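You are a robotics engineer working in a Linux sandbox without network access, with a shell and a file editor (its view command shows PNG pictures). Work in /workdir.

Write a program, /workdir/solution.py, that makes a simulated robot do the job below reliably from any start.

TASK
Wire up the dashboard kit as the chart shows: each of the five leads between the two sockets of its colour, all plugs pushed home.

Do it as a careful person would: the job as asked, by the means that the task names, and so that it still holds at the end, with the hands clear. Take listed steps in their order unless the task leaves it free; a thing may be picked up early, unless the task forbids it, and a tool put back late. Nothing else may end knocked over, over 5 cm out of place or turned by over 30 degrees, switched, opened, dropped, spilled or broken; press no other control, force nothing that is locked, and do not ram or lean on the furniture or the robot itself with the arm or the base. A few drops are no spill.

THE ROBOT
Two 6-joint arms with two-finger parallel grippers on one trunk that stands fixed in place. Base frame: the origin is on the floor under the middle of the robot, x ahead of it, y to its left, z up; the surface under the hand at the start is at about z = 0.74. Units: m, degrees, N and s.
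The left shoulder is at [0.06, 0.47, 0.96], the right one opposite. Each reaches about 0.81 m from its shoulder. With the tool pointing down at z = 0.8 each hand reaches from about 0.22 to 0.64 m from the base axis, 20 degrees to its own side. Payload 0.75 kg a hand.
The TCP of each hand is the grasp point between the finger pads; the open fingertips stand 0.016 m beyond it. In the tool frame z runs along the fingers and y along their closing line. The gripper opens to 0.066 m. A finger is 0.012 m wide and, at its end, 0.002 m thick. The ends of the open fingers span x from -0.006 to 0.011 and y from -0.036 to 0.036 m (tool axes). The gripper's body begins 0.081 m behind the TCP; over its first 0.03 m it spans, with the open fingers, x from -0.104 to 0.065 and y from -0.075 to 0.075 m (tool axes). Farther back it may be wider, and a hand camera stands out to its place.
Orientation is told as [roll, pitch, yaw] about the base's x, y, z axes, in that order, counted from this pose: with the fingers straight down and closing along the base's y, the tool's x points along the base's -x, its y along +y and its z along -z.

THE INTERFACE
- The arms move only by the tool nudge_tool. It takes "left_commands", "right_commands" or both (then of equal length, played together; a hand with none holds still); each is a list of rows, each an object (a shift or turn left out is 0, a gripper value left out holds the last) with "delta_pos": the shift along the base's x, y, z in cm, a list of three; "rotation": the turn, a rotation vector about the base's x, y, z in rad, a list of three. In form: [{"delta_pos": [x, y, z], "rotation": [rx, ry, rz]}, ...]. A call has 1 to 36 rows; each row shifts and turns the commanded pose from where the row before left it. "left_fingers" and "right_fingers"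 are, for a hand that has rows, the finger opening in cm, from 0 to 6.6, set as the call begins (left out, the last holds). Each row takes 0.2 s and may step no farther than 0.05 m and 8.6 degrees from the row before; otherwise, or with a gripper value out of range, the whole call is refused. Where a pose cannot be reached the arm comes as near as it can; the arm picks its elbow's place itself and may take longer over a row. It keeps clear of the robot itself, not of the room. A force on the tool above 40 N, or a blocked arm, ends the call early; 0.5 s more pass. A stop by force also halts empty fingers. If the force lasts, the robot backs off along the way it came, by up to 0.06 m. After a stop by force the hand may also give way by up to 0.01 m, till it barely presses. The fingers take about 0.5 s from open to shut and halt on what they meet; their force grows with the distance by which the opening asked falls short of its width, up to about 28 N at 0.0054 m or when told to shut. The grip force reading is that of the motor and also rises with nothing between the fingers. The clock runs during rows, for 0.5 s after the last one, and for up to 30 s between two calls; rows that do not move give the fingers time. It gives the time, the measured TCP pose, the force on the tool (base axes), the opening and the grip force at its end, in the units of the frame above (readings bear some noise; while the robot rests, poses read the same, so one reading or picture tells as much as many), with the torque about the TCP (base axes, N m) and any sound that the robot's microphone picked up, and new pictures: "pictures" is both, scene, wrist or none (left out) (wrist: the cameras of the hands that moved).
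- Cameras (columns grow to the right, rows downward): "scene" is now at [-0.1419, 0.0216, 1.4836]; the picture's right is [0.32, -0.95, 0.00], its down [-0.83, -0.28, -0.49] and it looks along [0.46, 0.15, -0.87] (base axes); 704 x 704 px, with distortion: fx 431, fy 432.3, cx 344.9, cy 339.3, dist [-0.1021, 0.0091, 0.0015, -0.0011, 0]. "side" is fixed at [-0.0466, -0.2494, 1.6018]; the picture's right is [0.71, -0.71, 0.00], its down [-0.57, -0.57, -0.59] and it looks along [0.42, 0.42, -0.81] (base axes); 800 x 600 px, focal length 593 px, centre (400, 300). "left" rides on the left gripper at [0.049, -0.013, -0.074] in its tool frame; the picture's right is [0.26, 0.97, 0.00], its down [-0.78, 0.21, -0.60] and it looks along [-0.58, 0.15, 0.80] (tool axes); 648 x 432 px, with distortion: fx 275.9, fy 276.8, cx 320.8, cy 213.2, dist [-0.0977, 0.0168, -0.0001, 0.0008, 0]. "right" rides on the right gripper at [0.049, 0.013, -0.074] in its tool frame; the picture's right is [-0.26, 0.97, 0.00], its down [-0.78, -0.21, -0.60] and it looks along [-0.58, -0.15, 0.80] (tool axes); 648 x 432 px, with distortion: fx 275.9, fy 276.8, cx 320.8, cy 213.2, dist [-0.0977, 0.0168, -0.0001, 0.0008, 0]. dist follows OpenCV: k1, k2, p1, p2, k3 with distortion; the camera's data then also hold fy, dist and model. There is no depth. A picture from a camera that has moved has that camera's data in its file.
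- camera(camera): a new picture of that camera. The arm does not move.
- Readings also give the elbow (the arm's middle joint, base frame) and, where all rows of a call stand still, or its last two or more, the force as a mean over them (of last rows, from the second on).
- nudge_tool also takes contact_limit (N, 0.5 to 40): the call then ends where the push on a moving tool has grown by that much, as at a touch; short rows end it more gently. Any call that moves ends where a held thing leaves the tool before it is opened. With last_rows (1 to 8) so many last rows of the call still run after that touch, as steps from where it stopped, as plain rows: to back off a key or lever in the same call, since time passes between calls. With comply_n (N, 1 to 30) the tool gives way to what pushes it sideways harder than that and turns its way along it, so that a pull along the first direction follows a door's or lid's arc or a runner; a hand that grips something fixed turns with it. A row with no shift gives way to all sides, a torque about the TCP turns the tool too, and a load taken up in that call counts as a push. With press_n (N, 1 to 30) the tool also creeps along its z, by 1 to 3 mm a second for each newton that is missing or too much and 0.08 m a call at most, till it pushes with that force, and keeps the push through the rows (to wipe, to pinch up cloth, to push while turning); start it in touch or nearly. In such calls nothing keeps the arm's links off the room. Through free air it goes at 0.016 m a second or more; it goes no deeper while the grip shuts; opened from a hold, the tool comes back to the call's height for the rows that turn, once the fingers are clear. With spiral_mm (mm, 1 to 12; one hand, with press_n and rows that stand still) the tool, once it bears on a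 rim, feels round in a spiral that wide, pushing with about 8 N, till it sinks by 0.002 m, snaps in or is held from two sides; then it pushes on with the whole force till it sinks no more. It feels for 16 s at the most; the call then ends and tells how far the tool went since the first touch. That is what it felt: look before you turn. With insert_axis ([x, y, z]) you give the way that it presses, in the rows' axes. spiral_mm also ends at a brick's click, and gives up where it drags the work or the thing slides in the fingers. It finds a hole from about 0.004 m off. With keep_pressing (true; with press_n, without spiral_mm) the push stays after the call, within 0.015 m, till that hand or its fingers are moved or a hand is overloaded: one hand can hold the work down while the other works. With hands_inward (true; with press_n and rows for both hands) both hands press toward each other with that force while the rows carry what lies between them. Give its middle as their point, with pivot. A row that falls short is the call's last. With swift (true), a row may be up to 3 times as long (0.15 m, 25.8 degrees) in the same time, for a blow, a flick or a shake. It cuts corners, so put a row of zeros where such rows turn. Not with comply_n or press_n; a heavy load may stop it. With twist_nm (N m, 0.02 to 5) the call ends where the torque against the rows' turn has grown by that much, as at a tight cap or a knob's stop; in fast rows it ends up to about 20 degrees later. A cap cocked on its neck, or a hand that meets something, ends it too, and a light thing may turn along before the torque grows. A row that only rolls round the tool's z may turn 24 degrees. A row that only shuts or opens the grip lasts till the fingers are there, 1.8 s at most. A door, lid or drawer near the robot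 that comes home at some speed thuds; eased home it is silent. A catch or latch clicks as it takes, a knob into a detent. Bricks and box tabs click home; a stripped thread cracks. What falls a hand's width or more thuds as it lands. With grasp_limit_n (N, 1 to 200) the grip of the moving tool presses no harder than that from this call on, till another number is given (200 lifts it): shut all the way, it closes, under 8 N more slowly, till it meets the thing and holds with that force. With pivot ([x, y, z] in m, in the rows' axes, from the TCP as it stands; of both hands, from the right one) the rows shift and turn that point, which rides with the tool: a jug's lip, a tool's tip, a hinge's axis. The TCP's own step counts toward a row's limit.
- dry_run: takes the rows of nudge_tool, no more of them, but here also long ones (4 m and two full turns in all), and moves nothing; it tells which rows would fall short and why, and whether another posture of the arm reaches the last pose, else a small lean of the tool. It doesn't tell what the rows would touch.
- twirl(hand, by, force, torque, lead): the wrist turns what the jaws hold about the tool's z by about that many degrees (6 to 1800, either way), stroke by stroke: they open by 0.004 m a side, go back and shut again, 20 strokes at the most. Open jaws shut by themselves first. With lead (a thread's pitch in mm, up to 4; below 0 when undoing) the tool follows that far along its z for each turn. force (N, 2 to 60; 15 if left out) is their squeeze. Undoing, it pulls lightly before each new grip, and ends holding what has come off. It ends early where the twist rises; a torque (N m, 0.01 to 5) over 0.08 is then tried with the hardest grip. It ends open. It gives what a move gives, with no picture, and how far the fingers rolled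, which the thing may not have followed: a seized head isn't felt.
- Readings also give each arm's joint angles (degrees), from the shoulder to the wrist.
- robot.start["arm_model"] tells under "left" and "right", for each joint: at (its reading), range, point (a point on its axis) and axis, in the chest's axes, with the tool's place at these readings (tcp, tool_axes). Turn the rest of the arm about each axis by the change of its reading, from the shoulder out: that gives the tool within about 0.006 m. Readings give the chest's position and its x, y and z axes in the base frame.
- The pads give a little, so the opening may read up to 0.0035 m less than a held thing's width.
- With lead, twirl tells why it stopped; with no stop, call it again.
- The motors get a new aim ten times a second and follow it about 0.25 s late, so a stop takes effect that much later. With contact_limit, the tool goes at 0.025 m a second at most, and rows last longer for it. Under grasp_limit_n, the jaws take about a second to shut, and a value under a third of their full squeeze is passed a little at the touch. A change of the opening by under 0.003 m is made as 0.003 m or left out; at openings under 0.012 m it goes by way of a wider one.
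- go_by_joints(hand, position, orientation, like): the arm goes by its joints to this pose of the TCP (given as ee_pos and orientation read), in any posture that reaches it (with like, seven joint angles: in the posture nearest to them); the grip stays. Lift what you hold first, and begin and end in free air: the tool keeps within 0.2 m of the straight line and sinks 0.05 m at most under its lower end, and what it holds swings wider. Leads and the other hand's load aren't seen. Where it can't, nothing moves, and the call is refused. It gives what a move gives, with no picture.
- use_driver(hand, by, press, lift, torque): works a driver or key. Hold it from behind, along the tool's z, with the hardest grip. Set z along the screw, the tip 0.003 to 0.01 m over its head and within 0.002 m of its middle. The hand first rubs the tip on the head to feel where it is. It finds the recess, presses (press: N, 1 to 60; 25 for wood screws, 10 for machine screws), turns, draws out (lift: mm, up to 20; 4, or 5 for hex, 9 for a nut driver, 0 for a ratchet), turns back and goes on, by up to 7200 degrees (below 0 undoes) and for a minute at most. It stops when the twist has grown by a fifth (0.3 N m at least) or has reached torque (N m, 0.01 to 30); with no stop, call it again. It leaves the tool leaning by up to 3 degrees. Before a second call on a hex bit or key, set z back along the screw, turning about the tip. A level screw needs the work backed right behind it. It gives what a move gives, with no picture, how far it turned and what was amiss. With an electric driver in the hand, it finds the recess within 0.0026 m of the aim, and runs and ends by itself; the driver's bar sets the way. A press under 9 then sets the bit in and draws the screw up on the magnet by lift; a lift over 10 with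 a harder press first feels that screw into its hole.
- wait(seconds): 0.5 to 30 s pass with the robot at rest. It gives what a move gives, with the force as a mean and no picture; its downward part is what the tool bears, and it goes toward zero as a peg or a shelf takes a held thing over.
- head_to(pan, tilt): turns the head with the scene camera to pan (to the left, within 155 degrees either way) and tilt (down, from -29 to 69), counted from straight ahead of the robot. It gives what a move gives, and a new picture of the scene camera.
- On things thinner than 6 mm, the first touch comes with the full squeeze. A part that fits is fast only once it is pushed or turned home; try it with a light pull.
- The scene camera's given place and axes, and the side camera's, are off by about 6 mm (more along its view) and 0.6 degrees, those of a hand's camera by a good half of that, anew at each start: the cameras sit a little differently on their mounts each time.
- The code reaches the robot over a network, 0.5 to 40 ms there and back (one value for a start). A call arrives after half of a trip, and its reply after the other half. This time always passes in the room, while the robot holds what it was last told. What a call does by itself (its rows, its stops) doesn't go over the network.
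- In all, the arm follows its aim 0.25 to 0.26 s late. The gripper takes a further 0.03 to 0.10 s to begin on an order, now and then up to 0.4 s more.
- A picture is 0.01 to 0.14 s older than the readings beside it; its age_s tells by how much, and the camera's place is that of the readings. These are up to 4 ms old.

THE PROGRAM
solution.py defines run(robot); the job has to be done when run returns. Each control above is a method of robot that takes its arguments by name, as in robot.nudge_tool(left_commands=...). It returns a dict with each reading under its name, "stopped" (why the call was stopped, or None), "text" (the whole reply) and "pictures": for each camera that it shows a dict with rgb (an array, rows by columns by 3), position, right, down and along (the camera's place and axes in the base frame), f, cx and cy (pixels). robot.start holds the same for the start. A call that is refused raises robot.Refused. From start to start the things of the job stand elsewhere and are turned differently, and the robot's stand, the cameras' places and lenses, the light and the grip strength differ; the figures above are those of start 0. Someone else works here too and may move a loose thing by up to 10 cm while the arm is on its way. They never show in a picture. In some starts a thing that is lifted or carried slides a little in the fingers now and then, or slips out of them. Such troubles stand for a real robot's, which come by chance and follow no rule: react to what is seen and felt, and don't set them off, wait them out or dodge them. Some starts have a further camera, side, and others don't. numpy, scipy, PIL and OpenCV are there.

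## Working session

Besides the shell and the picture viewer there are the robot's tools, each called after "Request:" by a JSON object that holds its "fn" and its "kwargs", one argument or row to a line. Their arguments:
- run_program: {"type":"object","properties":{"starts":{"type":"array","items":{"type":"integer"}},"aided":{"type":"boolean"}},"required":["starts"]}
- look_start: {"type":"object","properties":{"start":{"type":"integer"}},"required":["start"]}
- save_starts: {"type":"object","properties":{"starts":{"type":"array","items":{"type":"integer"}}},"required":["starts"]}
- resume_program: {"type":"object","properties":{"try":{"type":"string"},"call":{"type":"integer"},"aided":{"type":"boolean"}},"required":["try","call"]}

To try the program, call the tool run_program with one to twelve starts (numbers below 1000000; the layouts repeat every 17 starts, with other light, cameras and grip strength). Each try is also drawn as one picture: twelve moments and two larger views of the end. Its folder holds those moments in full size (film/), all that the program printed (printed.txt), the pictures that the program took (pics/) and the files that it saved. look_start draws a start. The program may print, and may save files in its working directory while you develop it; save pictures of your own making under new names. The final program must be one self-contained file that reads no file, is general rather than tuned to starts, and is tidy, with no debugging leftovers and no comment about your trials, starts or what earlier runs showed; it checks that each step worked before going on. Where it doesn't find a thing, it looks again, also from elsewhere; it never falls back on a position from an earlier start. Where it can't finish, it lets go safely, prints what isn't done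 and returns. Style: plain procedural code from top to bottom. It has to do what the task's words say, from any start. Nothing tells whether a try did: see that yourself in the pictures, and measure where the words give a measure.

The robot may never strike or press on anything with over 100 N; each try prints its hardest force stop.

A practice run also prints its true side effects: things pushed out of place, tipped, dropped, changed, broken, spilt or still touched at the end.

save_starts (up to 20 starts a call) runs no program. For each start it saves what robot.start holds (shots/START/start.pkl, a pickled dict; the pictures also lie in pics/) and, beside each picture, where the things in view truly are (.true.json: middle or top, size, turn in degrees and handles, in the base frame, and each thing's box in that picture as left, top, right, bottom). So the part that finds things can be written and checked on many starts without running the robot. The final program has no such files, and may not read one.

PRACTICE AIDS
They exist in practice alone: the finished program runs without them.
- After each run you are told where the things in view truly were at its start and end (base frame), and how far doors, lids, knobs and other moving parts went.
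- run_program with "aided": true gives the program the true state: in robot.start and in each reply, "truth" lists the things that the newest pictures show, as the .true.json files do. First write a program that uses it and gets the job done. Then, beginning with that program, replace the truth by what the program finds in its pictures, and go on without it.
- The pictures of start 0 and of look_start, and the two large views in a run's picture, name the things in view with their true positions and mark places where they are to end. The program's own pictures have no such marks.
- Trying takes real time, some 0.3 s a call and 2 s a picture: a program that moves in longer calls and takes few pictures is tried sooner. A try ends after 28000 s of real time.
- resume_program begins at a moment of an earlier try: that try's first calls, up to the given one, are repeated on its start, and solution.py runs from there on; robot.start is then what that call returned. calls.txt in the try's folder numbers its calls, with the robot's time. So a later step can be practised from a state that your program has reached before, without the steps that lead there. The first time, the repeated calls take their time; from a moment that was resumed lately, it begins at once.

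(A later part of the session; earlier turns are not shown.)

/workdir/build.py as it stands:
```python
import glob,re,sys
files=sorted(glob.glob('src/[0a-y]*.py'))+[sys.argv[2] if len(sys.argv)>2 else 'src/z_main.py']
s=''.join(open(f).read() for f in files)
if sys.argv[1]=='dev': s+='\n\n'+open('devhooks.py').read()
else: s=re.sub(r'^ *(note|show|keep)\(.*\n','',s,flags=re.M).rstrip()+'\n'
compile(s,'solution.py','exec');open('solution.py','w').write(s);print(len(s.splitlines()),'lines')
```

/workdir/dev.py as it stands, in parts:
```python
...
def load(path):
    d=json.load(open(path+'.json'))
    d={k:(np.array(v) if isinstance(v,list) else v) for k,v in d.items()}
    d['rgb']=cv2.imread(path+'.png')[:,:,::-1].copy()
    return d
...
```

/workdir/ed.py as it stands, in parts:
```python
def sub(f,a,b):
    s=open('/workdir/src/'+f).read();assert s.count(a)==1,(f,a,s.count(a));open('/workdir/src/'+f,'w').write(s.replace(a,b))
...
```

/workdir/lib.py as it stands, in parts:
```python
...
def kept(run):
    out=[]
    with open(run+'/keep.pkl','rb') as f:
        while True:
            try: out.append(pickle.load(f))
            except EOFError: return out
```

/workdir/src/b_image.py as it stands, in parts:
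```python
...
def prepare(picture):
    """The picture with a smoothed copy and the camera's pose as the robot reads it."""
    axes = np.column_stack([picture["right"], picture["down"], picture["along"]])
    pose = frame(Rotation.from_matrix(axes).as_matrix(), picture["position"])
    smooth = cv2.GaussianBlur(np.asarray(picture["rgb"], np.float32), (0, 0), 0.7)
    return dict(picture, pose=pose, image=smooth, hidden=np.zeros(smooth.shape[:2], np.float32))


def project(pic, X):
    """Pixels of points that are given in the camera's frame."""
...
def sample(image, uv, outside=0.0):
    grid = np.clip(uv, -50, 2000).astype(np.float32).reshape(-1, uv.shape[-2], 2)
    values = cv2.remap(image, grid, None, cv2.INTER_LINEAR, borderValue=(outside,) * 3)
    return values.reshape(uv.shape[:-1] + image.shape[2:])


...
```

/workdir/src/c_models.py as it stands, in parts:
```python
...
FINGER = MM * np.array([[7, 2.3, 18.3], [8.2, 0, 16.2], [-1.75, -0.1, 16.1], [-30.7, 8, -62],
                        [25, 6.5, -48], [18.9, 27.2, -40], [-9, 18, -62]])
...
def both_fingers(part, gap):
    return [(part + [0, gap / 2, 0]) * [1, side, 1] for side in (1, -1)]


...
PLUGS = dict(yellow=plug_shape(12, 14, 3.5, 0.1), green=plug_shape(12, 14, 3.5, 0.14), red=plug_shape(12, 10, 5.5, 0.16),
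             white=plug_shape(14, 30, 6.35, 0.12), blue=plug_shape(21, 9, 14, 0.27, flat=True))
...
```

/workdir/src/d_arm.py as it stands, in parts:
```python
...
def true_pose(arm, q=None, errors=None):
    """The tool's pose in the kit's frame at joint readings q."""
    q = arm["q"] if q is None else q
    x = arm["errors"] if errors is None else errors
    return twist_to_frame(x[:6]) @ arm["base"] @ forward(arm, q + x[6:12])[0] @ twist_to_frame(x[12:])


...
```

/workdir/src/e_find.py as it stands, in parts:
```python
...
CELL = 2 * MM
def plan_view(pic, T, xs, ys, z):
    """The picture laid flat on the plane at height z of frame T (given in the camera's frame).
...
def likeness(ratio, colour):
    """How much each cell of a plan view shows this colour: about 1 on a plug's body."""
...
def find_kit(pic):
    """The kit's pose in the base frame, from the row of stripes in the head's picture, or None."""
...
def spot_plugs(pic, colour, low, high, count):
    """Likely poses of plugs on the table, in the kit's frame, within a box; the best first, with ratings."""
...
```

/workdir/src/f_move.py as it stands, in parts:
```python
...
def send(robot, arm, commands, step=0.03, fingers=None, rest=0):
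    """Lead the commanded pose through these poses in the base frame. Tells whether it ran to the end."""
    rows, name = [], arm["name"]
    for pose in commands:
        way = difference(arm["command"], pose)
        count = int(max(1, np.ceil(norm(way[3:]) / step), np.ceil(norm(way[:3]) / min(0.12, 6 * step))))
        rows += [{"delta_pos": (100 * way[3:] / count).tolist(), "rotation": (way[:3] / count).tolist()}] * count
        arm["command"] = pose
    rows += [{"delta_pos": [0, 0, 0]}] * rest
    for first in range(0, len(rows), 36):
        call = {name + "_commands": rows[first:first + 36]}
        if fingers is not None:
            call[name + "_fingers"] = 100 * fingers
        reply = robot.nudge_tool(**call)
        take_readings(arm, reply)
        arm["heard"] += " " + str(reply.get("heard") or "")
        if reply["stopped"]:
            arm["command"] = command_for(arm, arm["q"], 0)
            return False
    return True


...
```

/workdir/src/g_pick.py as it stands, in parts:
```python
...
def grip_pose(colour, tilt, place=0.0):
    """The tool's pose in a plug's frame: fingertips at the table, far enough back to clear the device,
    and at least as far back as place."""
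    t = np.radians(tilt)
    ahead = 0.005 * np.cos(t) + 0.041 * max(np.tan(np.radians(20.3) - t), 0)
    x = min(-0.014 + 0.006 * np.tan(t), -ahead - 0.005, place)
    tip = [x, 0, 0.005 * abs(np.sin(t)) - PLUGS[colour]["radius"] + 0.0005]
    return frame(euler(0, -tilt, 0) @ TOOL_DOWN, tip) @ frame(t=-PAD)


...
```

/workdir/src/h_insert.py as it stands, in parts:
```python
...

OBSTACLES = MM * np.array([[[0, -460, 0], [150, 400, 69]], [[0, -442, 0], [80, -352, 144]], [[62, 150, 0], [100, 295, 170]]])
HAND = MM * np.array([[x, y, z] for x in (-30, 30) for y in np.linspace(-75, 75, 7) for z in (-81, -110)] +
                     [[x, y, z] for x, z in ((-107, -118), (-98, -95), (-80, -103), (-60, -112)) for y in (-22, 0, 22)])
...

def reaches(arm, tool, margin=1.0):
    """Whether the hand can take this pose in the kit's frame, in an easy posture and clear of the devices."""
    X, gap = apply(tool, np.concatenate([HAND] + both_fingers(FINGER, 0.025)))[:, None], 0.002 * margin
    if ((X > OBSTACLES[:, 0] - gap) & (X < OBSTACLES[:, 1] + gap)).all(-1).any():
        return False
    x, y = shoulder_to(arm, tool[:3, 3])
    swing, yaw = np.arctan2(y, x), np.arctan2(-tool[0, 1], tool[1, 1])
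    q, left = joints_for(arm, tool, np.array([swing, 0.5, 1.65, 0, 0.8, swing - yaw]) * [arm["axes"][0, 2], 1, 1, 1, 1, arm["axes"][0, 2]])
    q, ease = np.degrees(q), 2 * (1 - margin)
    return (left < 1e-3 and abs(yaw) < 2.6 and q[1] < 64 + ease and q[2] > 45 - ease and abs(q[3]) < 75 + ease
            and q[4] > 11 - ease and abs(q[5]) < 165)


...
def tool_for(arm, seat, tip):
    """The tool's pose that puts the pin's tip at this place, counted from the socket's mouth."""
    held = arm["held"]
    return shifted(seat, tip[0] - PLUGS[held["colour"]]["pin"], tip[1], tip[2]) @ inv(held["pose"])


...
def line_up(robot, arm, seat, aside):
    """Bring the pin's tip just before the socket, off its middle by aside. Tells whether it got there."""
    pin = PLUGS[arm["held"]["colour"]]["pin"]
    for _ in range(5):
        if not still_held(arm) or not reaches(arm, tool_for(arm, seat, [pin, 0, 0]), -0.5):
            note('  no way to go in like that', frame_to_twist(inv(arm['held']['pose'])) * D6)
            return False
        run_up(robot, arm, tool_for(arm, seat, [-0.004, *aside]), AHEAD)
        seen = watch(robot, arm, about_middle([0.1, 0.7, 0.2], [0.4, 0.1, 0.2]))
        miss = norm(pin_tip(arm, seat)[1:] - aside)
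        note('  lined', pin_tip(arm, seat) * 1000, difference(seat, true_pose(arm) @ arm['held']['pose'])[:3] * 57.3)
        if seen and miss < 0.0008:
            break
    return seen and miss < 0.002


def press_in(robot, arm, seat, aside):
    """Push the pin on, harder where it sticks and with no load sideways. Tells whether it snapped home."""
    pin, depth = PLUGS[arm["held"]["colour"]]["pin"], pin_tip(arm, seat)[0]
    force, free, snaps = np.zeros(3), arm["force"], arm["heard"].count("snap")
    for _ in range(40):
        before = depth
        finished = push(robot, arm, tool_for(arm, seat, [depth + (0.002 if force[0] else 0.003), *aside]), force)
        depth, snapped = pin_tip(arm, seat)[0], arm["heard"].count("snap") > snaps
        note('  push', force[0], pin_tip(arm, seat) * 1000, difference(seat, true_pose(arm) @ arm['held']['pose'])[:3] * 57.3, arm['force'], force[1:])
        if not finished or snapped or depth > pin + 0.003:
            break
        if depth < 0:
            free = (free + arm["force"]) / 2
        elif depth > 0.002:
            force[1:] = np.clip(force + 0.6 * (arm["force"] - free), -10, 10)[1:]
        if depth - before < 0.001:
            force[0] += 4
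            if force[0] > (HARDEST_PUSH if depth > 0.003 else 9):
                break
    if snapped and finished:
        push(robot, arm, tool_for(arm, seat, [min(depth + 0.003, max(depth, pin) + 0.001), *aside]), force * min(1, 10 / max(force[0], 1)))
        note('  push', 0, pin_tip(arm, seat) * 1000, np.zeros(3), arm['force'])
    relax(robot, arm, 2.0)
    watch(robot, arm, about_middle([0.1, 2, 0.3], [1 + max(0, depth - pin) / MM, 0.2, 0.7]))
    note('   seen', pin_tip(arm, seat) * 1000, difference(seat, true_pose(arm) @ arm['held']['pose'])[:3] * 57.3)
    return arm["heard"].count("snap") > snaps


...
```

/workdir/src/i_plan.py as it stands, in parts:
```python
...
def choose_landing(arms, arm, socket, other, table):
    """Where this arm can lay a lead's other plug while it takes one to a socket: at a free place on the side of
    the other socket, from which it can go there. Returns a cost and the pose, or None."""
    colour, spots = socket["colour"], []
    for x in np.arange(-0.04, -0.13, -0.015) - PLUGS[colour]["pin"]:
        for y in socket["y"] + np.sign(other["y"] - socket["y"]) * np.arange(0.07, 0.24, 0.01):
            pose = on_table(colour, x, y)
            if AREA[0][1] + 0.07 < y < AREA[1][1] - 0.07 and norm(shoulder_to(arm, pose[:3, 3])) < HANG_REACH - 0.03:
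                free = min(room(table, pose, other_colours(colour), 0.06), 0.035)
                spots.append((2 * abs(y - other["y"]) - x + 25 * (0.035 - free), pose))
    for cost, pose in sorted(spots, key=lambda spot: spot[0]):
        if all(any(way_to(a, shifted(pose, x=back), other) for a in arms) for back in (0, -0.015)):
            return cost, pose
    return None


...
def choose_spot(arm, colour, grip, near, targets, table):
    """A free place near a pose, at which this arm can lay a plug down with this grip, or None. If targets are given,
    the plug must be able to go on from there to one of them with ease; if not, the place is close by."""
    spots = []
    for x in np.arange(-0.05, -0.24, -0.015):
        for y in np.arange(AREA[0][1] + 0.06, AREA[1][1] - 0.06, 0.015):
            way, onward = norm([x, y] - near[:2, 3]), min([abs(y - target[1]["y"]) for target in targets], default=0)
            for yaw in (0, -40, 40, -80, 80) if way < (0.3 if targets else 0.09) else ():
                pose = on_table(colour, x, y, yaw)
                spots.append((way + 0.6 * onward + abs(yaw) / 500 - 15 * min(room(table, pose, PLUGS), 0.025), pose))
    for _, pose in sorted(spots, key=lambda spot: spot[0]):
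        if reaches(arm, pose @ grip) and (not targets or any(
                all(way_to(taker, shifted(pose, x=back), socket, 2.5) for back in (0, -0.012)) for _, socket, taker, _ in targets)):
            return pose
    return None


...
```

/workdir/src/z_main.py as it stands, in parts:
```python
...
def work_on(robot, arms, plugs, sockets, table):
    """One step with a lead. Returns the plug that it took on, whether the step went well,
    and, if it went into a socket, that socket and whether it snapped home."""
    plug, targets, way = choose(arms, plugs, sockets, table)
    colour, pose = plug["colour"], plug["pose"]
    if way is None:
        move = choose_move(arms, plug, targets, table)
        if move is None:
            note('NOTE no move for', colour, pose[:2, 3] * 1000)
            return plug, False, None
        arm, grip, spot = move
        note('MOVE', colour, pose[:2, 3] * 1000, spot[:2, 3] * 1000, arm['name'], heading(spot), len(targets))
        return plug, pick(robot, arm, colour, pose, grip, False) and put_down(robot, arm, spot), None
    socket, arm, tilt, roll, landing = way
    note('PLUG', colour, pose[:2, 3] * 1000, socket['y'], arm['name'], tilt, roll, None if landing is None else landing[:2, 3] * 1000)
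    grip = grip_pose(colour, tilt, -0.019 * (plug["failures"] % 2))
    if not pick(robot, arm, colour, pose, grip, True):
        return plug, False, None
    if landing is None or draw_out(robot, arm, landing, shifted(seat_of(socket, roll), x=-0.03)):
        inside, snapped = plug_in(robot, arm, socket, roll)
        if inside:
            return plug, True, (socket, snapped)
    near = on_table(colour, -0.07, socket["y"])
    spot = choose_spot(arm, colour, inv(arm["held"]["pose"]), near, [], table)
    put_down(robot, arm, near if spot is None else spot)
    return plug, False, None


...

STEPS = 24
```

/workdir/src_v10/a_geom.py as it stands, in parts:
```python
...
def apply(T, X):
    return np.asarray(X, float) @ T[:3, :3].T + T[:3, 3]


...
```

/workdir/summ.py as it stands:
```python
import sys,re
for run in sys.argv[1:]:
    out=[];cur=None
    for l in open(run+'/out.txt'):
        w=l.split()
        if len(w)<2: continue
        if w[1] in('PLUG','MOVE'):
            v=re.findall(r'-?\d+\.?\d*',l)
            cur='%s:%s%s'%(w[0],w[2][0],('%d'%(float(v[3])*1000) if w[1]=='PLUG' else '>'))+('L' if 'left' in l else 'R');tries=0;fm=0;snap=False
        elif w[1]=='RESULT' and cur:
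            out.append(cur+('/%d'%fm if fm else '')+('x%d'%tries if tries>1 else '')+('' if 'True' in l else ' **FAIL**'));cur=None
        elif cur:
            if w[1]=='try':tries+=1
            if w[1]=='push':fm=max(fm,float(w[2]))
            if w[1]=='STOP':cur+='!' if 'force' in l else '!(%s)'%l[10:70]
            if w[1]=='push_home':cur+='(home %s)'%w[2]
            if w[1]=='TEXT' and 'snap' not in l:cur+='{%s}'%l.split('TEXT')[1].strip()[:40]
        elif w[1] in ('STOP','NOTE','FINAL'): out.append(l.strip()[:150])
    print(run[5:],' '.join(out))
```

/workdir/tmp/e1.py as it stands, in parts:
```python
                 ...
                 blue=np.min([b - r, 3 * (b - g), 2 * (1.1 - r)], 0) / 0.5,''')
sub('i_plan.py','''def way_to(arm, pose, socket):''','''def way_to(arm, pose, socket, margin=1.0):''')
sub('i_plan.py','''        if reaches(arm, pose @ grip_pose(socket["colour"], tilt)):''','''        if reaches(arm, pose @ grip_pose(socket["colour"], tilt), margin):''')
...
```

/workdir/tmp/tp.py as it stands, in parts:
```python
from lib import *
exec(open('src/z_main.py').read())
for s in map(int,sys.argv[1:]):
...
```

```bash
cd /workdir && cat > tmp/hand.py <<'EOF'
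from lib import *
for run in sys.argv[1:]:
  for name,n,k in kept(run):
    if name=='held':
        tool=inv(k['kit'])@k['mount'];plug=inv(k['kit'])@k['T']
        if plug[0,3]>-0.006 and plug[1,3]>.15:
            X=apply(tool,HAND);F=apply(tool,np.concatenate(both_fingers(FINGER,k['gap'])))
            near=X[(X[:,1]>.145)&(X[:,1]<.3)]
            print(run[-8:],n,k['colour'],'plug',plug[:3,3]*1000,'tilt %.1f'%np.degrees(np.arctan2(tool[0,2],-tool[2,2])),'front',near[near[:,0].argmax()]*1000 if len(near) else None,'finger',F[F[:,0].argmax()]*1000)
EOF
./py tmp/hand.py runs/012* runs/011* runs/010*; python - <<'EOF'
import json
d=json.load(open('/workdir/shots/0/pics/'+[f for f in __import__('os').listdir('/workdir/shots/0/pics') if 'scene.true' in f][0]))
d=d if isinstance(d,list) else d['things']
for t in d:
    if 'lead' not in t['name']: print(t)
EOF
```

```text
_start10 372 blue plug [  0.1  193.06  31.79] tilt 19.7 front [ 46.18 214.68 192.74] finger [ -6.76 210.91 114.28]
_start10 427 yellow plug [ -0.48 352.23  32.73] tilt 17.7 front [-11.25 276.62 130.97] finger [ -4.42 365.06 113.66]
_start10 467 yellow plug [ -2.47 252.65  32.37] tilt 9.9 front [ 65.55 232.2  178.9 ] finger [ -0.1  239.75 110.59]
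_start10 486 yellow plug [  3.37 252.89  31.58] tilt 18.7 front [ 24.04 275.15 190.42] finger [-30.34 264.05 112.96]
2_start5 361 blue plug [ -0.87 192.74  31.62] tilt 20.4 front [ 43.27 214.01 193.02] finger [ -8.66 202.76  30.59]
2_start5 434 yellow plug [ -0.35 252.76  32.7 ] tilt 13.6 front [ 59.98 276.16 184.63] finger [ -0.97 266.72 112.3 ]
2_start5 480 yellow plug [ -0.14 352.33  32.68] tilt 18.5 front [-11.01 276.83 131.84] finger [ -4.27 365.22 114.51]
1_start8 386 blue plug [  0.42 193.08  31.16] tilt 19.2 front [ 46.79 173.45 191.87] finger [ -6.88 175.97 113.85]
1_start8 497 yellow plug [ -0.54 352.34  32.78] tilt 15.3 front [ -9.21 277.28 129.77] finger [ -3.29 365.44 111.76]
1_start8 567 yellow plug [ -1.1  252.78  32.69] tilt 14.1 front [ 57.77 230.57 184.4 ] finger [ -2.66 239.41 111.57]
0_start0 62 yellow plug [ -0.38 352.71  32.6 ] tilt 18.0 front [-12.85 277.81 131.02] finger [ -5.42 365.97 113.08]
0_start0 154 blue plug [  0.39 193.12  30.98] tilt 19.7 front [ 45.67 214.97 192.73] finger [ -7.31 210.88 114.3 ]
0_start0 197 yellow plug [ -0.76 252.94  32.64] tilt 20.3 front [ 44.73 274.97 192.29] finger [ -7.48 266.33 113.34]
0_start2 50 blue plug [  0.22 192.92  31.51] tilt 19.4 front [ 46.69 171.58 192.22] finger [ -6.67 175.08 114.03]
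0_start2 220 yellow plug [ -1.17 252.57  33.38] tilt 19.4 front [ 49.09 273.57 192.3 ] finger [ -4.34 265.44 114.12]
0_start5 177 yellow plug [ -0.88 252.81  32.99] tilt 15.0 front [ 57.35 275.92 186.28] finger [ -1.88 266.81 112.5 ]
0_start5 421 blue plug [ -0.34 192.75  31.29] tilt 19.6 front [ 43.79 214.04 192.2 ] finger [ -9.36 210.5  113.87]
0_start8 97 yellow plug [ -0.58 252.81  32.8 ] tilt 19.5 front [ 45.86 230.44 191.65] finger [ -7.32 239.35 113.37]
0_start8 170 blue plug [  0.58 193.21  30.81] tilt 19.7 front [ 44.84 213.3  192.31] finger [ -8.13 210.25 113.83]
0_start8 206 yellow plug [ -0.51 352.34  32.79] tilt 15.0 front [ -8.27 276.48 132.74] finger [ -1.83 364.89 115.4 ]
{'name': 'wiring chart', 'centre': [0.769, 0.078, 0.873], 'size': [0.42, 0.193, 0.265], 'yaw': -90.0, 'tilt': 0, 'foot_top_z': [0.74, 1.005], 'box': [346, 49, 565, 225]}
```

```bash
cd /workdir && cat > tmp/e3.py <<'EOF'
import sys;sys.path.insert(0,'/workdir')
from ed import *
sub('g_pick.py','''    """The tool's pose in a plug's frame: fingertips at the table, far enough back to clear the device,
    and at least as far back as place."""
    t = np.radians(tilt)
    ahead = 0.005 * np.cos(t) + 0.041 * max(np.tan(np.radians(20.3) - t), 0)
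    x = min(-0.014 + 0.006 * np.tan(t), -ahead - 0.005, place)
''','''    """The tool's pose in a plug's frame: fingertips at the table, at least as far back as place,
    and far enough back to clear the device even if the cord's weight tips the plug a little."""
    t = np.radians(tilt)
    ahead = 0.005 * np.cos(t) + 0.041 * np.clip(np.tan(np.radians(26) - t), 0, 0.3)
    x = min(-0.014 + 0.006 * np.tan(t), -ahead - 0.005, place)
''')
sub('h_insert.py','[[62, 150, 0], [100, 295, 170]]','[[60, 150, 0], [100, 295, 180]]')
sub('h_insert.py','''def reaches(arm, tool, margin=1.0):
    """Whether the hand can take this pose in the kit's frame, in an easy posture and clear of the devices."""
    X, gap = apply(tool, np.concatenate([HAND] + both_fingers(FINGER, 0.025)))[:, None], 0.002 * margin
    if ((X > OBSTACLES[:, 0] - gap) & (X < OBSTACLES[:, 1] + gap)).all(-1).any():
        return False
''','''def clear_of_devices(tool, gap=0.002):
    X = apply(tool, np.concatenate([HAND] + both_fingers(FINGER, 0.025)))[:, None]
    return not ((X > OBSTACLES[:, 0] - gap) & (X < OBSTACLES[:, 1] + gap)).all(-1).any()


def reaches(arm, tool, margin=1.0):
    """Whether the hand can take this pose in the kit's frame, in an easy posture and clear of the devices."""
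    if not clear_of_devices(tool, 0.002 * max(margin, 1)):
        return False
''')
sub('h_insert.py','''not reaches(arm, tool_for(arm, seat, [pin, 0, 0]), -0.5):''','''not reaches(arm, tool_for(arm, seat, [0.65 * pin, 0, 0]), -0.5):''')
sub('h_insert.py','''        if not finished or snapped or depth > pin + 0.003:
''','''        if not finished or snapped or depth > pin + 0.003 or not clear_of_devices(true_pose(arm), 0.001):
''')
sub('i_plan.py','''for back in (0, -0.015)):''','''for back in (0.012, -0.015)):''')
sub('i_plan.py','''socket, 2.5) for back in (0, -0.012))''','''socket, 2) for back in (0.015, -0.012))''')
sub('i_plan.py','''    for x in np.arange(-0.05, -0.24, -0.015):''','''    for x in np.arange(-0.04, -0.23, -0.015) - PLUGS[colour]["pin"]:''')
sub('f_move.py','''= 100 * fingers''','''= min(100 * fingers, 6.6)''')
sub('z_main.py','''grip_pose(colour, tilt, -0.019 * (plug["failures"] % 2))''','''grip_pose(colour, tilt, -0.02 * (plug["failures"] % 2))''')
sub('z_main.py','''STEPS = 24''','''STEPS = 30''')
EOF
python tmp/e3.py && ./py tmp/fm.py | head -12 && (./py tmp/tp.py 0 1 2 3 4 5 6 7 8 > tmp/a.txt &  ./py tmp/tp.py 9 10 11 12 13 14 15 16 > tmp/b.txt; wait); cat tmp/a.txt tmp/b.txt
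```

```text
yellow 0.353 [('l', 0, [5, 10, 15, 20, 25]), ('l', -15, [5, 10, 15, 20, 25, 30]), ('l', 15, [15, 20, 25])]
yellow 0.253 [('l', 0, [15, 20]), ('l', -15, [15, 20, 25]), ('l', 15, [15, 20, 25])]
blue 0.193 [('l', 0, [15, 20, 25]), ('l', -15, [15, 20, 25]), ('l', 15, [15, 20, 25, 30])]
blue 0.093 [('l', 0, [5, 10, 15, 20, 25, 30]), ('l', -15, [15, 20]), ('l', 15, [5, 10, 15, 20, 25, 30, 35])]
red 0.0 [('l', 0, [5, 10, 15, 20, 25, 30, 35]), ('l', -15, [5, 10, 15, 20, 25]), ('l', 15, [5, 10, 15, 20, 25, 30, 35])]
green -0.047 [('l', 0, [5, 10, 15, 20, 25, 30, 35]), ('l', -15, [5, 10, 15, 20, 25, 30, 35]), ('l', 15, [5, 10, 15, 20, 25, 30, 35])]
red -0.137 [('r', 15, [35]), ('l', 0, [5, 10, 15, 20, 25, 30, 35]), ('l', -15, [5, 10, 15, 20, 25, 30, 35]), ('l', 15, [20, 25, 30, 35])]
green -0.232 [('r', 0, [15, 20, 25, 30, 35]), ('r', -15, [35]), ('r', 15, [5, 10, 15, 20, 25, 30, 35]), ('l', -15, [20, 25, 30, 35])]
white -0.292 [('r', 0, [10, 15, 20, 25, 30, 35]), ('r', -15, [10, 15, 20, 25, 30, 35]), ('r', 15, [10, 15, 20, 25, 30, 35])]
white -0.397 [('r', 0, [15, 20, 25, 30, 35]), ('r', -15, [15, 20, 25, 30, 35]), ('r', 15, [15, 20, 25])]
              450  350  250  150  50   -49  -149 -249 -349 -449 
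right 10 -0.03 .................................######.......###
0 r(-281)>R-80,-230,0 r0L20[-50,-170] r-137L20 w-292R25[-70,-402] w-397R20 g-47L20[-129,-227] g-232R20 b93L15 b(349)>L-49,295,0 b193L15 y353L20[-54,253] y253L15 4s
1 r0L20[-50,-170] r-137L20 w-292R20[-70,-402] w-397R20 g-47L20[-129,-227] g-232R20 b93L20 b(353)>L-49,310,0 b193L15 y353L20[-54,253] y253L15 3s
2 r(-325)>R-140,-260,0 r0L20[-80,-140] r-137L20 w-292R20[-70,-402] w-397R20 g-47L20[-129,-227] g-232R20 b93L15 b193L20 y353L20[-54,253] y253L15 5s
3 r(-271)>R-95,-200,0 r0L20[-95,-180] r-137L20 w-292R20[-70,-402] w-397R20 g-47L20[-129,-227] g-232R20 b93L20 b(339)>L-49,295,0 b193L15 y353L20[-54,253] y253L15 4s
4 r(-311)>R-110,-215,0 r0L20[-50,-120] r-137L20 w-292R20[-70,-402] w-397R20 g-47L20[-129,-227] g-232R20 b93L15 b193L15 y353L20[-54,253] y253L15 4s
5 r(-323)>R-80,-185,0 r0L20[-50,-120] r-137L20 w-292R20[-70,-402] w-397R20 g-47L20[-129,-227] g-232R20 b93L10 b(351)>L-49,325,40 b193L20 y353L20[-54,253] y253L15 6s
6 r(-325)>R-95,-245,0 r0L20[-50,-150] r-137L20 w-292R20[-70,-402] w-397R20 g-47L20[-129,-227] g-232R20 b93L10 b(356)>L-49,310,0 b193L15 y353L20[-54,253] y253L15 7s
7 r(-315)>R-110,-245,0 r-137L20[-50,-27] r0L20 w-292R20[-70,-402] w-397R20 g-47L20[-129,-227] g-232R20 b93L10 b193L15 y353L20[-54,253] y253L15 3s
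8 r(-280)>R-50,-185,0 r-137L20[-50,-7] r0L20 w-292R20[-70,-402] w-397R20 g-47L20[-129,-227] g-232R20 b93L15 b193L20 y353L20[-54,253] y253L15 3s
9 r(-365)>R-95,-245,0 r-137L20[-50,-7] r0L20 w-292R20[-70,-402] w-397R20 g-47L20[-129,-227] g-232R20 b93L15 b(387)>L-49,340,0 b193L15 y353L20[-54,253] y253L15 6s
10 r(-323)>R-50,-215,0 r-137L20[-50,-47] r0L20 w-292R20[-70,-402] w-397R20 g-47L20[-129,-227] g-232R20 b93L20 b193L20 y353L20[-54,253] y253L15 4s
11 r(-321)>R-80,-230,0 r-137L20[-50,-47] r0L20 w-292R20[-70,-402] w-397R20 g-47L20[-129,-227] g-232R20 b93L15 b193L20 y353L20[-54,253] y253L15 4s
12 r(-344)>R-95,-200,0 r-137L20[-50,-47] r0L20 w-292R20[-70,-402] w-397R20 g-47L20[-129,-227] g-232R20 b93L20 b193L20 y353L15[-54,253] y253L15 9s
13 r(-300)>R-50,-200,0 r0L20[-50,-170] r-137L20 w-292R20[-70,-402] w-397R20 g-47L20[-129,-227] g-232R20 b93L15 b193L20 y353L20[-54,253] y253L15 4s
14 r(-277)>R-125,-200,0 r-137L20[-50,-17] r0L20 w-292R20[-70,-402] w-397R20 g-47L20[-129,-227] g-232R20 b93L10 b193L20 y353L20[-54,253] y253L15 3s
15 r(-342)>R-80,-215,0 r-137L20[-50,3] r0L20 w-292R20[-70,-402] w-397R20 g-47L20[-129,-227] g-232R20 b93L15 b(369)>L-49,325,0 b193L15 y353L20[-54,253] y253L15 5s
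16 r(-342)>R-65,-200,0 r-137L20[-95,3] r0L20 w-292R20[-70,-402] w-397R20 g-47L20[-129,-227] g-232R20 b93L10 b193L15 y353L20[-54,253] y253L15 7s
```

```bash
cd /workdir && python build.py dev
```

```text
1351 lines
```

Request:
{"fn": "run_program", "kwargs": {
  "starts": [102,103,104,105,106,108]
}}

```text
start 102: the program ran to its end; ended at 803 s after 562 calls; force stops 0; side effects: none; picture: runs/013_start102/film.png
truly, at the start (base frame, m): yellow patch lead middle [0.32, 0.296, 0.743]; yellow lead plug middle [0.411, 0.387, 0.746], turned -68.0 degrees; yellow lead plug middle [0.448, 0.294, 0.746], turned -68.0 degrees; blue patch lead middle [0.265, 0.455, 0.743]; blue lead plug middle [0.355, 0.543, 0.746], turned -69.0 degrees; blue lead plug middle [0.391, 0.45, 0.746], turned -69.0 degrees; green patch lead middle [0.283, 0.139, 0.743]; green lead plug middle [0.391, 0.206, 0.746], turned -83.0 degrees; green lead plug middle [0.409, 0.107, 0.746], turned -81.0 degrees; red patch lead middle [0.3, -0.089, 0.743]; red lead plug middle [0.426, -0.074, 0.746], turned -106.0 degrees; red lead plug middle [0.397, -0.17, 0.746], turned -106.0 degrees; white patch lead middle [0.245, 0.129, 0.744]; white lead plug middle [0.366, 0.154, 0.747], turned -100.0 degrees; white lead plug middle [0.351, 0.054, 0.747], turned -106.0 degrees
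truly, at the end (base frame, m): yellow patch lead middle [0.369, 0.507, 0.755]; yellow lead plug middle [0.485, 0.553, 0.772], turned -90.0 degrees; yellow lead plug middle [0.486, 0.453, 0.772], turned -90.0 degrees; blue patch lead middle [0.374, 0.339, 0.76]; blue lead plug middle [0.483, 0.393, 0.772], turned -91.0 degrees; blue lead plug middle [0.483, 0.293, 0.772], turned -90.0 degrees; green patch lead middle [0.376, 0.056, 0.763]; green lead plug middle [0.486, -0.032, 0.772], turned 90.0 degrees; green lead plug middle [0.486, 0.153, 0.772], turned -90.0 degrees; red patch lead middle [0.37, 0.132, 0.755]; red lead plug middle [0.484, 0.2, 0.772], turned -90.0 degrees; red lead plug middle [0.483, 0.064, 0.772], turned -92.0 degrees; white patch lead middle [0.385, -0.152, 0.772]; white lead plug middle [0.494, -0.197, 0.772], turned 92.0 degrees; white lead plug middle [0.494, -0.092, 0.772], turned -90.0 degrees
All five leads are plugged in.

start 103: the program ran to its end; ended at 711 s after 509 calls; force stops 0; side effects: none; picture: runs/013_start103/film.png
truly, at the start (base frame, m): yellow patch lead middle [0.252, 0.218, 0.743]; yellow lead plug middle [0.359, 0.288, 0.746], turned -78.0 degrees; yellow lead plug middle [0.378, 0.19, 0.746], turned -79.0 degrees; blue patch lead middle [0.287, 0.446, 0.743]; blue lead plug middle [0.369, 0.543, 0.746], turned -64.0 degrees; blue lead plug middle [0.414, 0.453, 0.746], turned -64.0 degrees; green patch lead middle [0.333, 0.269, 0.744]; green lead plug middle [0.449, 0.325, 0.746], turned -88.0 degrees; green lead plug middle [0.453, 0.224, 0.746], turned -87.0 degrees; red patch lead middle [0.322, -0.044, 0.744]; red lead plug middle [0.426, 0.027, 0.746], turned -79.0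 degrees; red lead plug middle [0.447, -0.072, 0.746], turned -76.0 degrees; white patch lead middle [0.296, 0.013, 0.743]; white lead plug middle [0.401, 0.08, 0.747], turned -81.0 degrees; white lead plug middle [0.422, -0.018, 0.747], turned -83.0 degrees
truly, at the end (base frame, m): yellow patch lead middle [0.382, 0.505, 0.757]; yellow lead plug middle [0.486, 0.453, 0.772], turned -90.0 degrees; yellow lead plug middle [0.486, 0.553, 0.772], turned -90.0 degrees; blue patch lead middle [0.369, 0.343, 0.756]; blue lead plug middle [0.483, 0.393, 0.772], turned -90.0 degrees; blue lead plug middle [0.483, 0.293, 0.772], turned -90.0 degrees; green patch lead middle [0.374, 0.062, 0.756]; green lead plug middle [0.486, 0.153, 0.772], turned -90.0 degrees; green lead plug middle [0.486, -0.032, 0.772], turned -90.0 degrees; red patch lead middle [0.37, 0.135, 0.755]; red lead plug middle [0.484, 0.2, 0.772], turned -90.0 degrees; red lead plug middle [0.484, 0.063, 0.772], turned -91.0 degrees; white patch lead middle [0.383, -0.151, 0.771]; white lead plug middle [0.494, -0.197, 0.772], turned 91.0 degrees; white lead plug middle [0.494, -0.092, 0.772], turned -90.0 degrees
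All five leads are plugged in.

start 104: the program ran to its end; ended at 766 s after 539 calls; force stops 0; side effects: none; picture: runs/013_start104/film.png
truly, at the start (base frame, m): yellow patch lead middle [0.255, 0.3, 0.744]; yellow lead plug middle [0.373, 0.35, 0.746], turned -90.0 degrees; yellow lead plug middle [0.373, 0.25, 0.746], turned -90.0 degrees; blue patch lead middle [0.329, 0.507, 0.743]; blue lead plug middle [0.452, 0.537, 0.746], turned -99.0 degrees; blue lead plug middle [0.435, 0.438, 0.746], turned -99.0 degrees; green patch lead middle [0.311, 0.265, 0.743]; green lead plug middle [0.43, 0.314, 0.746], turned -91.0 degrees; green lead plug middle [0.429, 0.214, 0.746], turned -91.0 degrees; red patch lead middle [0.296, -0.238, 0.743]; red lead plug middle [0.365, -0.132, 0.746], turned -56.0 degrees; red lead plug middle [0.421, -0.216, 0.746], turned -56.0 degrees; white patch lead middle [0.315, 0.08, 0.743]; white lead plug middle [0.44, 0.102, 0.747], turned -103.0 degrees; white lead plug middle [0.417, 0.005, 0.747], turned -103.0 degrees
truly, at the end (base frame, m): yellow patch lead middle [0.369, 0.508, 0.755]; yellow lead plug middle [0.485, 0.553, 0.772], turned -90.0 degrees; yellow lead plug middle [0.486, 0.453, 0.772], turned -90.0 degrees; blue patch lead middle [0.368, 0.346, 0.755]; blue lead plug middle [0.483, 0.393, 0.772], turned -91.0 degrees; blue lead plug middle [0.483, 0.293, 0.772], turned -91.0 degrees; green patch lead middle [0.374, 0.062, 0.757]; green lead plug middle [0.486, 0.153, 0.772], turned -90.0 degrees; green lead plug middle [0.486, -0.032, 0.773], turned -90.0 degrees; red patch lead middle [0.37, 0.133, 0.755]; red lead plug middle [0.484, 0.2, 0.772], turned -90.0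 degrees; red lead plug middle [0.484, 0.063, 0.772], turned -90.0 degrees; white patch lead middle [0.381, -0.15, 0.769]; white lead plug middle [0.494, -0.197, 0.772], turned 90.0 degrees; white lead plug middle [0.494, -0.092, 0.772], turned -90.0 degrees
All five leads are plugged in.

start 105: the program ran to its end; ended at 737 s after 522 calls; force stops 0; side effects: none; picture: runs/013_start105/film.png
truly, at the start (base frame, m): yellow patch lead middle [0.258, 0.223, 0.744]; yellow lead plug middle [0.368, 0.291, 0.746], turned -81.0 degrees; yellow lead plug middle [0.382, 0.192, 0.746], turned -82.0 degrees; blue patch lead middle [0.273, 0.436, 0.743]; blue lead plug middle [0.357, 0.53, 0.746], turned -65.0 degrees; blue lead plug middle [0.399, 0.44, 0.746], turned -65.0 degrees; green patch lead middle [0.328, 0.18, 0.743]; green lead plug middle [0.451, 0.218, 0.746], turned -96.0 degrees; green lead plug middle [0.441, 0.118, 0.746], turned -96.0 degrees; red patch lead middle [0.294, -0.16, 0.743]; red lead plug middle [0.39, -0.077, 0.746], turned -73.0 degrees; red lead plug middle [0.42, -0.173, 0.746], turned -73.0 degrees; white patch lead middle [0.326, 0.014, 0.743]; white lead plug middle [0.445, 0.059, 0.747], turned -92.0 degrees; white lead plug middle [0.441, -0.041, 0.747], turned -92.0 degrees
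truly, at the end (base frame, m): yellow patch lead middle [0.369, 0.509, 0.754]; yellow lead plug middle [0.485, 0.553, 0.772], turned -90.0 degrees; yellow lead plug middle [0.486, 0.453, 0.772], turned -90.0 degrees; blue patch lead middle [0.369, 0.344, 0.756]; blue lead plug middle [0.483, 0.393, 0.772], turned -90.0 degrees; blue lead plug middle [0.483, 0.293, 0.772], turned -89.0 degrees; green patch lead middle [0.375, 0.054, 0.765]; green lead plug middle [0.486, -0.032, 0.772], turned 89.0 degrees; green lead plug middle [0.485, 0.153, 0.772], turned -90.0 degrees; red patch lead middle [0.37, 0.132, 0.755]; red lead plug middle [0.483, 0.2, 0.772], turned -90.0 degrees; red lead plug middle [0.484, 0.063, 0.772], turned -90.0 degrees; white patch lead middle [0.383, -0.151, 0.771]; white lead plug middle [0.494, -0.197, 0.772], turned 90.0 degrees; white lead plug middle [0.494, -0.092, 0.772], turned -90.0 degrees
All five leads are plugged in.

start 106: the program ran to its end; ended at 739 s after 504 calls; force stops 0; side effects: none; picture: runs/013_start106/film.png
truly, at the start (base frame, m): yellow patch lead middle [0.269, 0.291, 0.744]; yellow lead plug middle [0.399, 0.295, 0.746], turned -111.0 degrees; yellow lead plug middle [0.361, 0.202, 0.746], turned -110.0 degrees; blue patch lead middle [0.296, 0.53, 0.743]; blue lead plug middle [0.417, 0.567, 0.746], turned -96.0 degrees; blue lead plug middle [0.406, 0.468, 0.746], turned -96.0 degrees; green patch lead middle [0.303, 0.219, 0.743]; green lead plug middle [0.431, 0.21, 0.746], turned -117.0 degrees; green lead plug middle [0.386, 0.121, 0.746], turned -117.0 degrees; red patch lead middle [0.302, -0.221, 0.743]; red lead plug middle [0.376, -0.118, 0.746], turned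 -59.0 degrees; red lead plug middle [0.427, -0.204, 0.746], turned -59.0 degrees; white patch lead middle [0.316, 0.001, 0.743]; white lead plug middle [0.437, 0.038, 0.747], turned -96.0 degrees; white lead plug middle [0.426, -0.061, 0.747], turned -96.0 degrees
truly, at the end (base frame, m): yellow patch lead middle [0.369, 0.507, 0.755]; yellow lead plug middle [0.486, 0.553, 0.772], turned -90.0 degrees; yellow lead plug middle [0.486, 0.453, 0.772], turned -90.0 degrees; blue patch lead middle [0.369, 0.346, 0.755]; blue lead plug middle [0.483, 0.393, 0.772], turned -90.0 degrees; blue lead plug middle [0.483, 0.293, 0.772], turned -90.0 degrees; green patch lead middle [0.377, 0.052, 0.765]; green lead plug middle [0.486, -0.032, 0.772], turned 89.0 degrees; green lead plug middle [0.486, 0.153, 0.772], turned -90.0 degrees; red patch lead middle [0.37, 0.132, 0.754]; red lead plug middle [0.483, 0.2, 0.772], turned -90.0 degrees; red lead plug middle [0.483, 0.063, 0.771], turned -90.0 degrees; white patch lead middle [0.383, -0.151, 0.771]; white lead plug middle [0.494, -0.197, 0.772], turned 91.0 degrees; white lead plug middle [0.494, -0.092, 0.772], turned -90.0 degrees
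All five leads are plugged in.

start 108: the program ran to its end; ended at 1053 s after 559 calls; force stops 8, the hardest at 58 N; side effects: none; picture: runs/013_start108/film.png
truly, at the start (base frame, m): yellow patch lead middle [0.266, 0.215, 0.744]; yellow lead plug middle [0.371, 0.288, 0.746], turned -78.0 degrees; yellow lead plug middle [0.392, 0.191, 0.746], turned -78.0 degrees; blue patch lead middle [0.265, 0.498, 0.743]; blue lead plug middle [0.379, 0.551, 0.746], turned -88.0 degrees; blue lead plug middle [0.383, 0.451, 0.746], turned -88.0 degrees; green patch lead middle [0.298, 0.285, 0.743]; green lead plug middle [0.417, 0.333, 0.746], turned -91.0 degrees; green lead plug middle [0.416, 0.233, 0.746], turned -91.0 degrees; red patch lead middle [0.323, -0.235, 0.743]; red lead plug middle [0.398, -0.133, 0.746], turned -60.0 degrees; red lead plug middle [0.449, -0.22, 0.746], turned -60.0 degrees; white patch lead middle [0.295, 0.033, 0.743]; white lead plug middle [0.405, 0.095, 0.747], turned -84.0 degrees; white lead plug middle [0.416, -0.004, 0.747], turned -84.0 degrees
truly, at the end (base frame, m): yellow patch lead middle [0.369, 0.507, 0.755]; yellow lead plug middle [0.486, 0.553, 0.772], turned -90.0 degrees; yellow lead plug middle [0.485, 0.453, 0.772], turned -90.0 degrees; blue patch lead middle [0.369, 0.34, 0.755]; blue lead plug middle [0.483, 0.393, 0.772], turned -90.0 degrees; blue lead plug middle [0.483, 0.293, 0.771], turned -90.0 degrees; green patch lead middle [0.376, 0.07, 0.765]; green lead plug middle [0.485, -0.032, 0.772], turned -91.0 degrees; green lead plug middle [0.486, 0.153, 0.772], turned 91.0 degrees; red patch lead middle [0.37, 0.131, 0.755]; red lead plug middle [0.483, 0.2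, 0.772], turned -90.0 degrees; red lead plug middle [0.484, 0.063, 0.772], turned -90.0 degrees; white patch lead middle [0.294, 0.041, 0.743]; white lead plug middle [0.406, 0.096, 0.747], turned -86.0 degrees; white lead plug middle [0.415, -0.004, 0.747], turned -93.0 degrees
Not done: the lead(s) white.
```

```bash
cd /workdir && python summ.py runs/013* | cut -c1-900; grep -n "STOP\|NOTE\|PLUG\|MOVE\|SURVEY\|mount" runs/013_start108/out.txt | cut -c1-260 | head -50
```

```text
013_start102 14:r>R 33:r0L/8 85:r-137L/16 129:w>L 148:w-292R/16 194:w-397R/12 235:g-47L/16 285:g>R 300:g>R 315:g-232R/12 353:b93L/12 386:b193L/12 423:y>L 442:y353L/20x2 505:y253L/16
013_start103 14:r0L/16 56:r-137L/16 96:w-292R/16 146:w-397R/16 197:g-47L/20 239:g-232R/16x2 288:b93L/16 330:b193L/16x2 389:y>L 404:y253L/16 450:y353L/12
013_start104 14:r>R 29:r>R 44:r0L/16 86:r-137L/16 123:w-292R/24 182:w-397R/20 235:g-47L/20 284:g-232R/24 332:b93L/16 372:b193L/8 411:y353L/20 457:y253L/16x2
013_start105 14:r>R 33:r0L/12 72:r-137L/20 109:w-292R/24 158:w-397R/20 207:g-47L/20 251:g-232R/24x2 302:b93L/12 338:b193L/12 377:y>L 392:y353L/20x2 449:y253L/16x2
013_start106 14:r>R 31:r0L/24 71:r-137L/24 112:w-292R/24 165:w-397R/8 208:g-47L/20 254:g-232R/16x2 302:b93L/16 340:b193L/12 374:y>L 389:y>L 404:y353L/16 446:y253L/16
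013_start108 14:r>R 29:r>R 44:r0L/12 87:r-137L/20 121:w-292R **FAIL** 125:w-292R **FAIL** 129:w>R{right hand out of reach, approached as f}{right hand out of reach, approached as f}{right hand out of reach, approached as f}{right hand out of reach, approached as f}{right hand out of reach, approached as f} **FAIL** 145 NOTE parking by joints 148:w>L! **FAIL** 151:w>L!(topped in row 10 (left hand): the arm was blocked (forearm o) **FAIL** 153 STOP stopped in row 2 (left hand): the arm was blocked; the commanded pose is now the measured one 153 NOTE parking by joints 154 STOP stopped in row 3 (left hand): the arm was blocked; the commanded pose is now the measured one 155:g-232L!/12 197 NOTE parking by joints 200:g-47L/32 242:b93L/20x4 333:b193L/20 371:y353L/12 414:y253L/16x2 469 NOTE no move for white [-343.2  419.2] 470:w>R{right hand out of reach, approached as f}{right hand out of reac
2:  5   mount 0.79 [ 0.1 -0.3  0.  -0.1 -0.8 -0.8]
6: 10   mount 0.85 [ 0.3  0.1  0.1  1.4 -2.5  4.7]
9: 14 SURVEY ['red -36 -413 30 (0.92)', 'red -84 -325 30 (0.83)']
10: 14 MOVE red [ -83.9 -325. ] [-110. -245.] right 0.0 2
24: 29 SURVEY ['red -32 -418 0 (1.03)', 'red -108 -237 30 (0.75)']
25: 29 MOVE red [-107.9 -237. ] [-125. -185.] right 0.0 2
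39: 44 SURVEY ['red -33 -421 -20 (0.97)', 'red -120 -179 30 (0.74)']
40: 44 PLUG red [-119.9 -179. ] 0.0 left 20 0 [ -50. -140.]
89: 87 SURVEY ['red -56 -120 0 (0.74)']
90: 87 PLUG red [ -56. -120.] -0.137 left 20 0 None
130:121 SURVEY ['white -265 -542 -60 (0.91)', 'white -268 436 -80 (0.54)']
131:121 PLUG white [-265.  -542.1] -0.292 right 20 0 [ -70. -402.]
136:125 SURVEY ['white -265 -542 -60 (0.91)', 'white -268 480 80 (0.55)']
137:125 PLUG white [-265.  -542.1] -0.292 right 20 0 [ -70. -402.]
142:129 SURVEY ['white -265 -542 -60 (0.91)', 'white -297 -525 160 (0.51)']
143:129 MOVE white [-297.2 -525.2] [-250. -470.] right -40.0 2
162:145 NOTE parking by joints
163:148 SURVEY ['white -265 -542 -60 (0.90)', 'white -268 480 80 (0.54)']
164:148 MOVE white [-267.6  479.8] [-220.  415.] left 0.0 2
165:149 STOP stopped in row 11 (left hand): the force on the tool passed its limit at 44 N (the readings are from after the stop); the commanded pose is now the measured one
168:151 SURVEY ['white -265 -542 -60 (0.91)', 'white -272 438 -90 (0.52)']
169:151 MOVE white [-272.  438.] [-220.  400.] left -40.0 2
170:152 STOP stopped in row 10 (left hand): the arm was blocked (forearm on something outside); the commanded pose is now the measured one
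173:153 STOP stopped in row 2 (left hand): the arm was blocked; the commanded pose is now the measured one
174:153 NOTE parking by joints
175:154 STOP stopped in row 3 (left hand): the arm was blocked; the commanded pose is now the measured one
176:155 SURVEY ['green -66 34 0 (1.26)', 'green -66 134 0 (1.20)']
177:155 PLUG green [-66. 134.] -0.232 left 20 -15 [-54. -62.]
220:195 STOP stopped in row 13 (right hand): the force on the tool passed its limit at 54 N (the readings are from after the stop); the commanded pose is now the measured one
225:197 NOTE parking by joints
226:200 SURVEY ['green -44 -76 10 (1.19)']
227:200 PLUG green [-44.2 -75.6] -0.047 left 20 0 None
276:242 SURVEY ['blue -98 256 10 (1.36)', 'blue -102 356 10 (1.30)']
277:242 PLUG blue [-98.2 256.4] 0.093 left 15 0 None
392:333 SURVEY ['blue -101 363 50 (1.40)']
393:333 PLUG blue [-101.   362.7] 0.193 left 20 0 None
439:371 SURVEY ['yellow -88 -8 10 (0.77)', 'yellow -90 68 0 (0.74)']
440:371 PLUG yellow [-90.  68.] 0.353 left 20 0 [-54. 253.]
488:414 SURVEY ['yellow -62 250 0 (0.96)']
489:414 PLUG yellow [-62. 250.] 0.253 left 15 0 None
556:469 SURVEY ['white -265 -542 -60 (0.91)', 'white -343 419 -160 (0.53)']
557:469 NOTE no move for white [-343.2  419.2]
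559:470 SURVEY ['white -265 -542 -60 (0.90)', 'white -297 -525 160 (0.49)']
560:470 MOVE white [-265.  -542.1] [-250. -470.] right 0.0 2
581:486 NOTE parking by joints
582:489 SURVEY ['white -265 -542 -60 (0.91)', 'white -343 419 -160 (0.56)']
583:489 NOTE no move for white [-343.2  419.2]
585:490 SURVEY ['white -265 -542 -60 (0.89)', 'white -343 419 -160 (0.54)']
586:490 PLUG white [-265.  -542.1] -0.292 right 20 0 [ -70. -402.]
592:493 NOTE parking by joints
```

View /workdir/runs/013_start108/film.png

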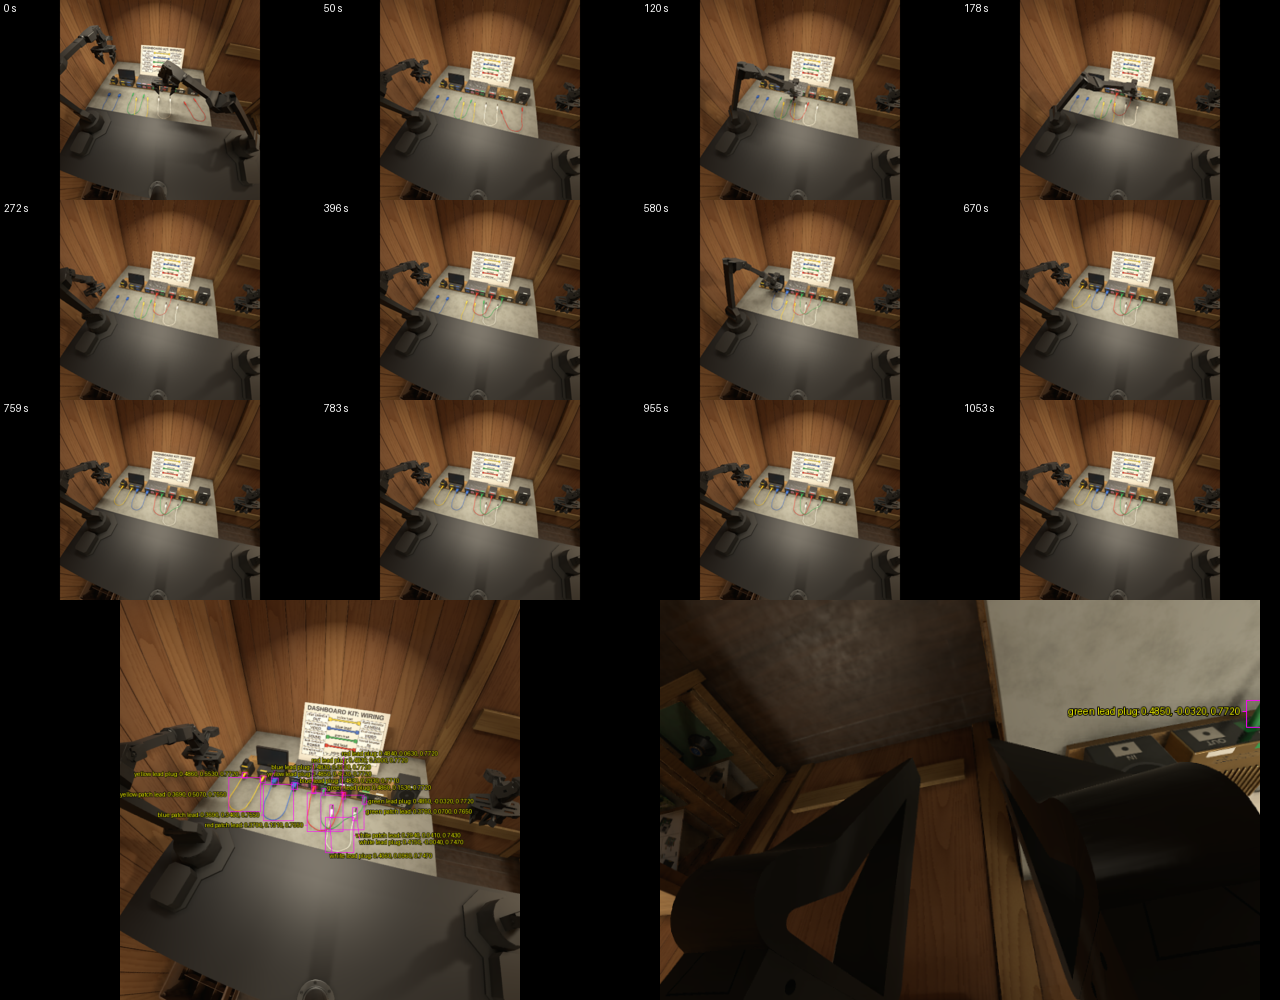

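```bash
cd /workdir && ls runs/013_start108/pics | grep scene | head -12; cat > tmp/w1.py <<'EOF'
from lib import *
fs=sorted(glob.glob('runs/013_start108/pics/*_scene.png'))
f=fs[6]
pic=prepare(dev.load(f[:-4]));find_kit(pic)
xs,ys=np.arange(-0.37,0.1,CELL),np.arange(-.6,.55,CELL)
ratio,seen=plan_view(pic,pic['kit'],xs,ys,0.007)
g=np.stack(np.broadcast_arrays(xs[:,None],ys[None,:],0.007),-1)
im=sample(pic['rgb'].astype(np.float32),project(pic,apply(pic['kit'],g)))
L=likeness(ratio,'white')
out=np.concatenate([im,np.clip(L*190,0,255)[...,None]*np.ones(3)],0)[:, ::-1].astype(np.uint8)
cv2.imwrite('tmp/k.png',cv2.resize(out,None,fx=2.2,fy=2.2,interpolation=cv2.INTER_CUBIC)[:,:,::-1])
print(spot_plugs(pic,'white',(-.24,-.45),(-.012,.4),4))
EOF
./py tmp/w1.py | grep -o "[0-9.]*)\]\?,\? *(\?a\?\|[0-9.]*)\]" | head
```

```text
000_scene.json
000_scene.png
003_scene.json
003_scene.png
016_scene.json
016_scene.png
035_scene.json
035_scene.png
054_scene.json
054_scene.png
107_scene.json
107_scene.png
), 
0.37369468808174133), (a
), 
0.2600068747997284)]
```

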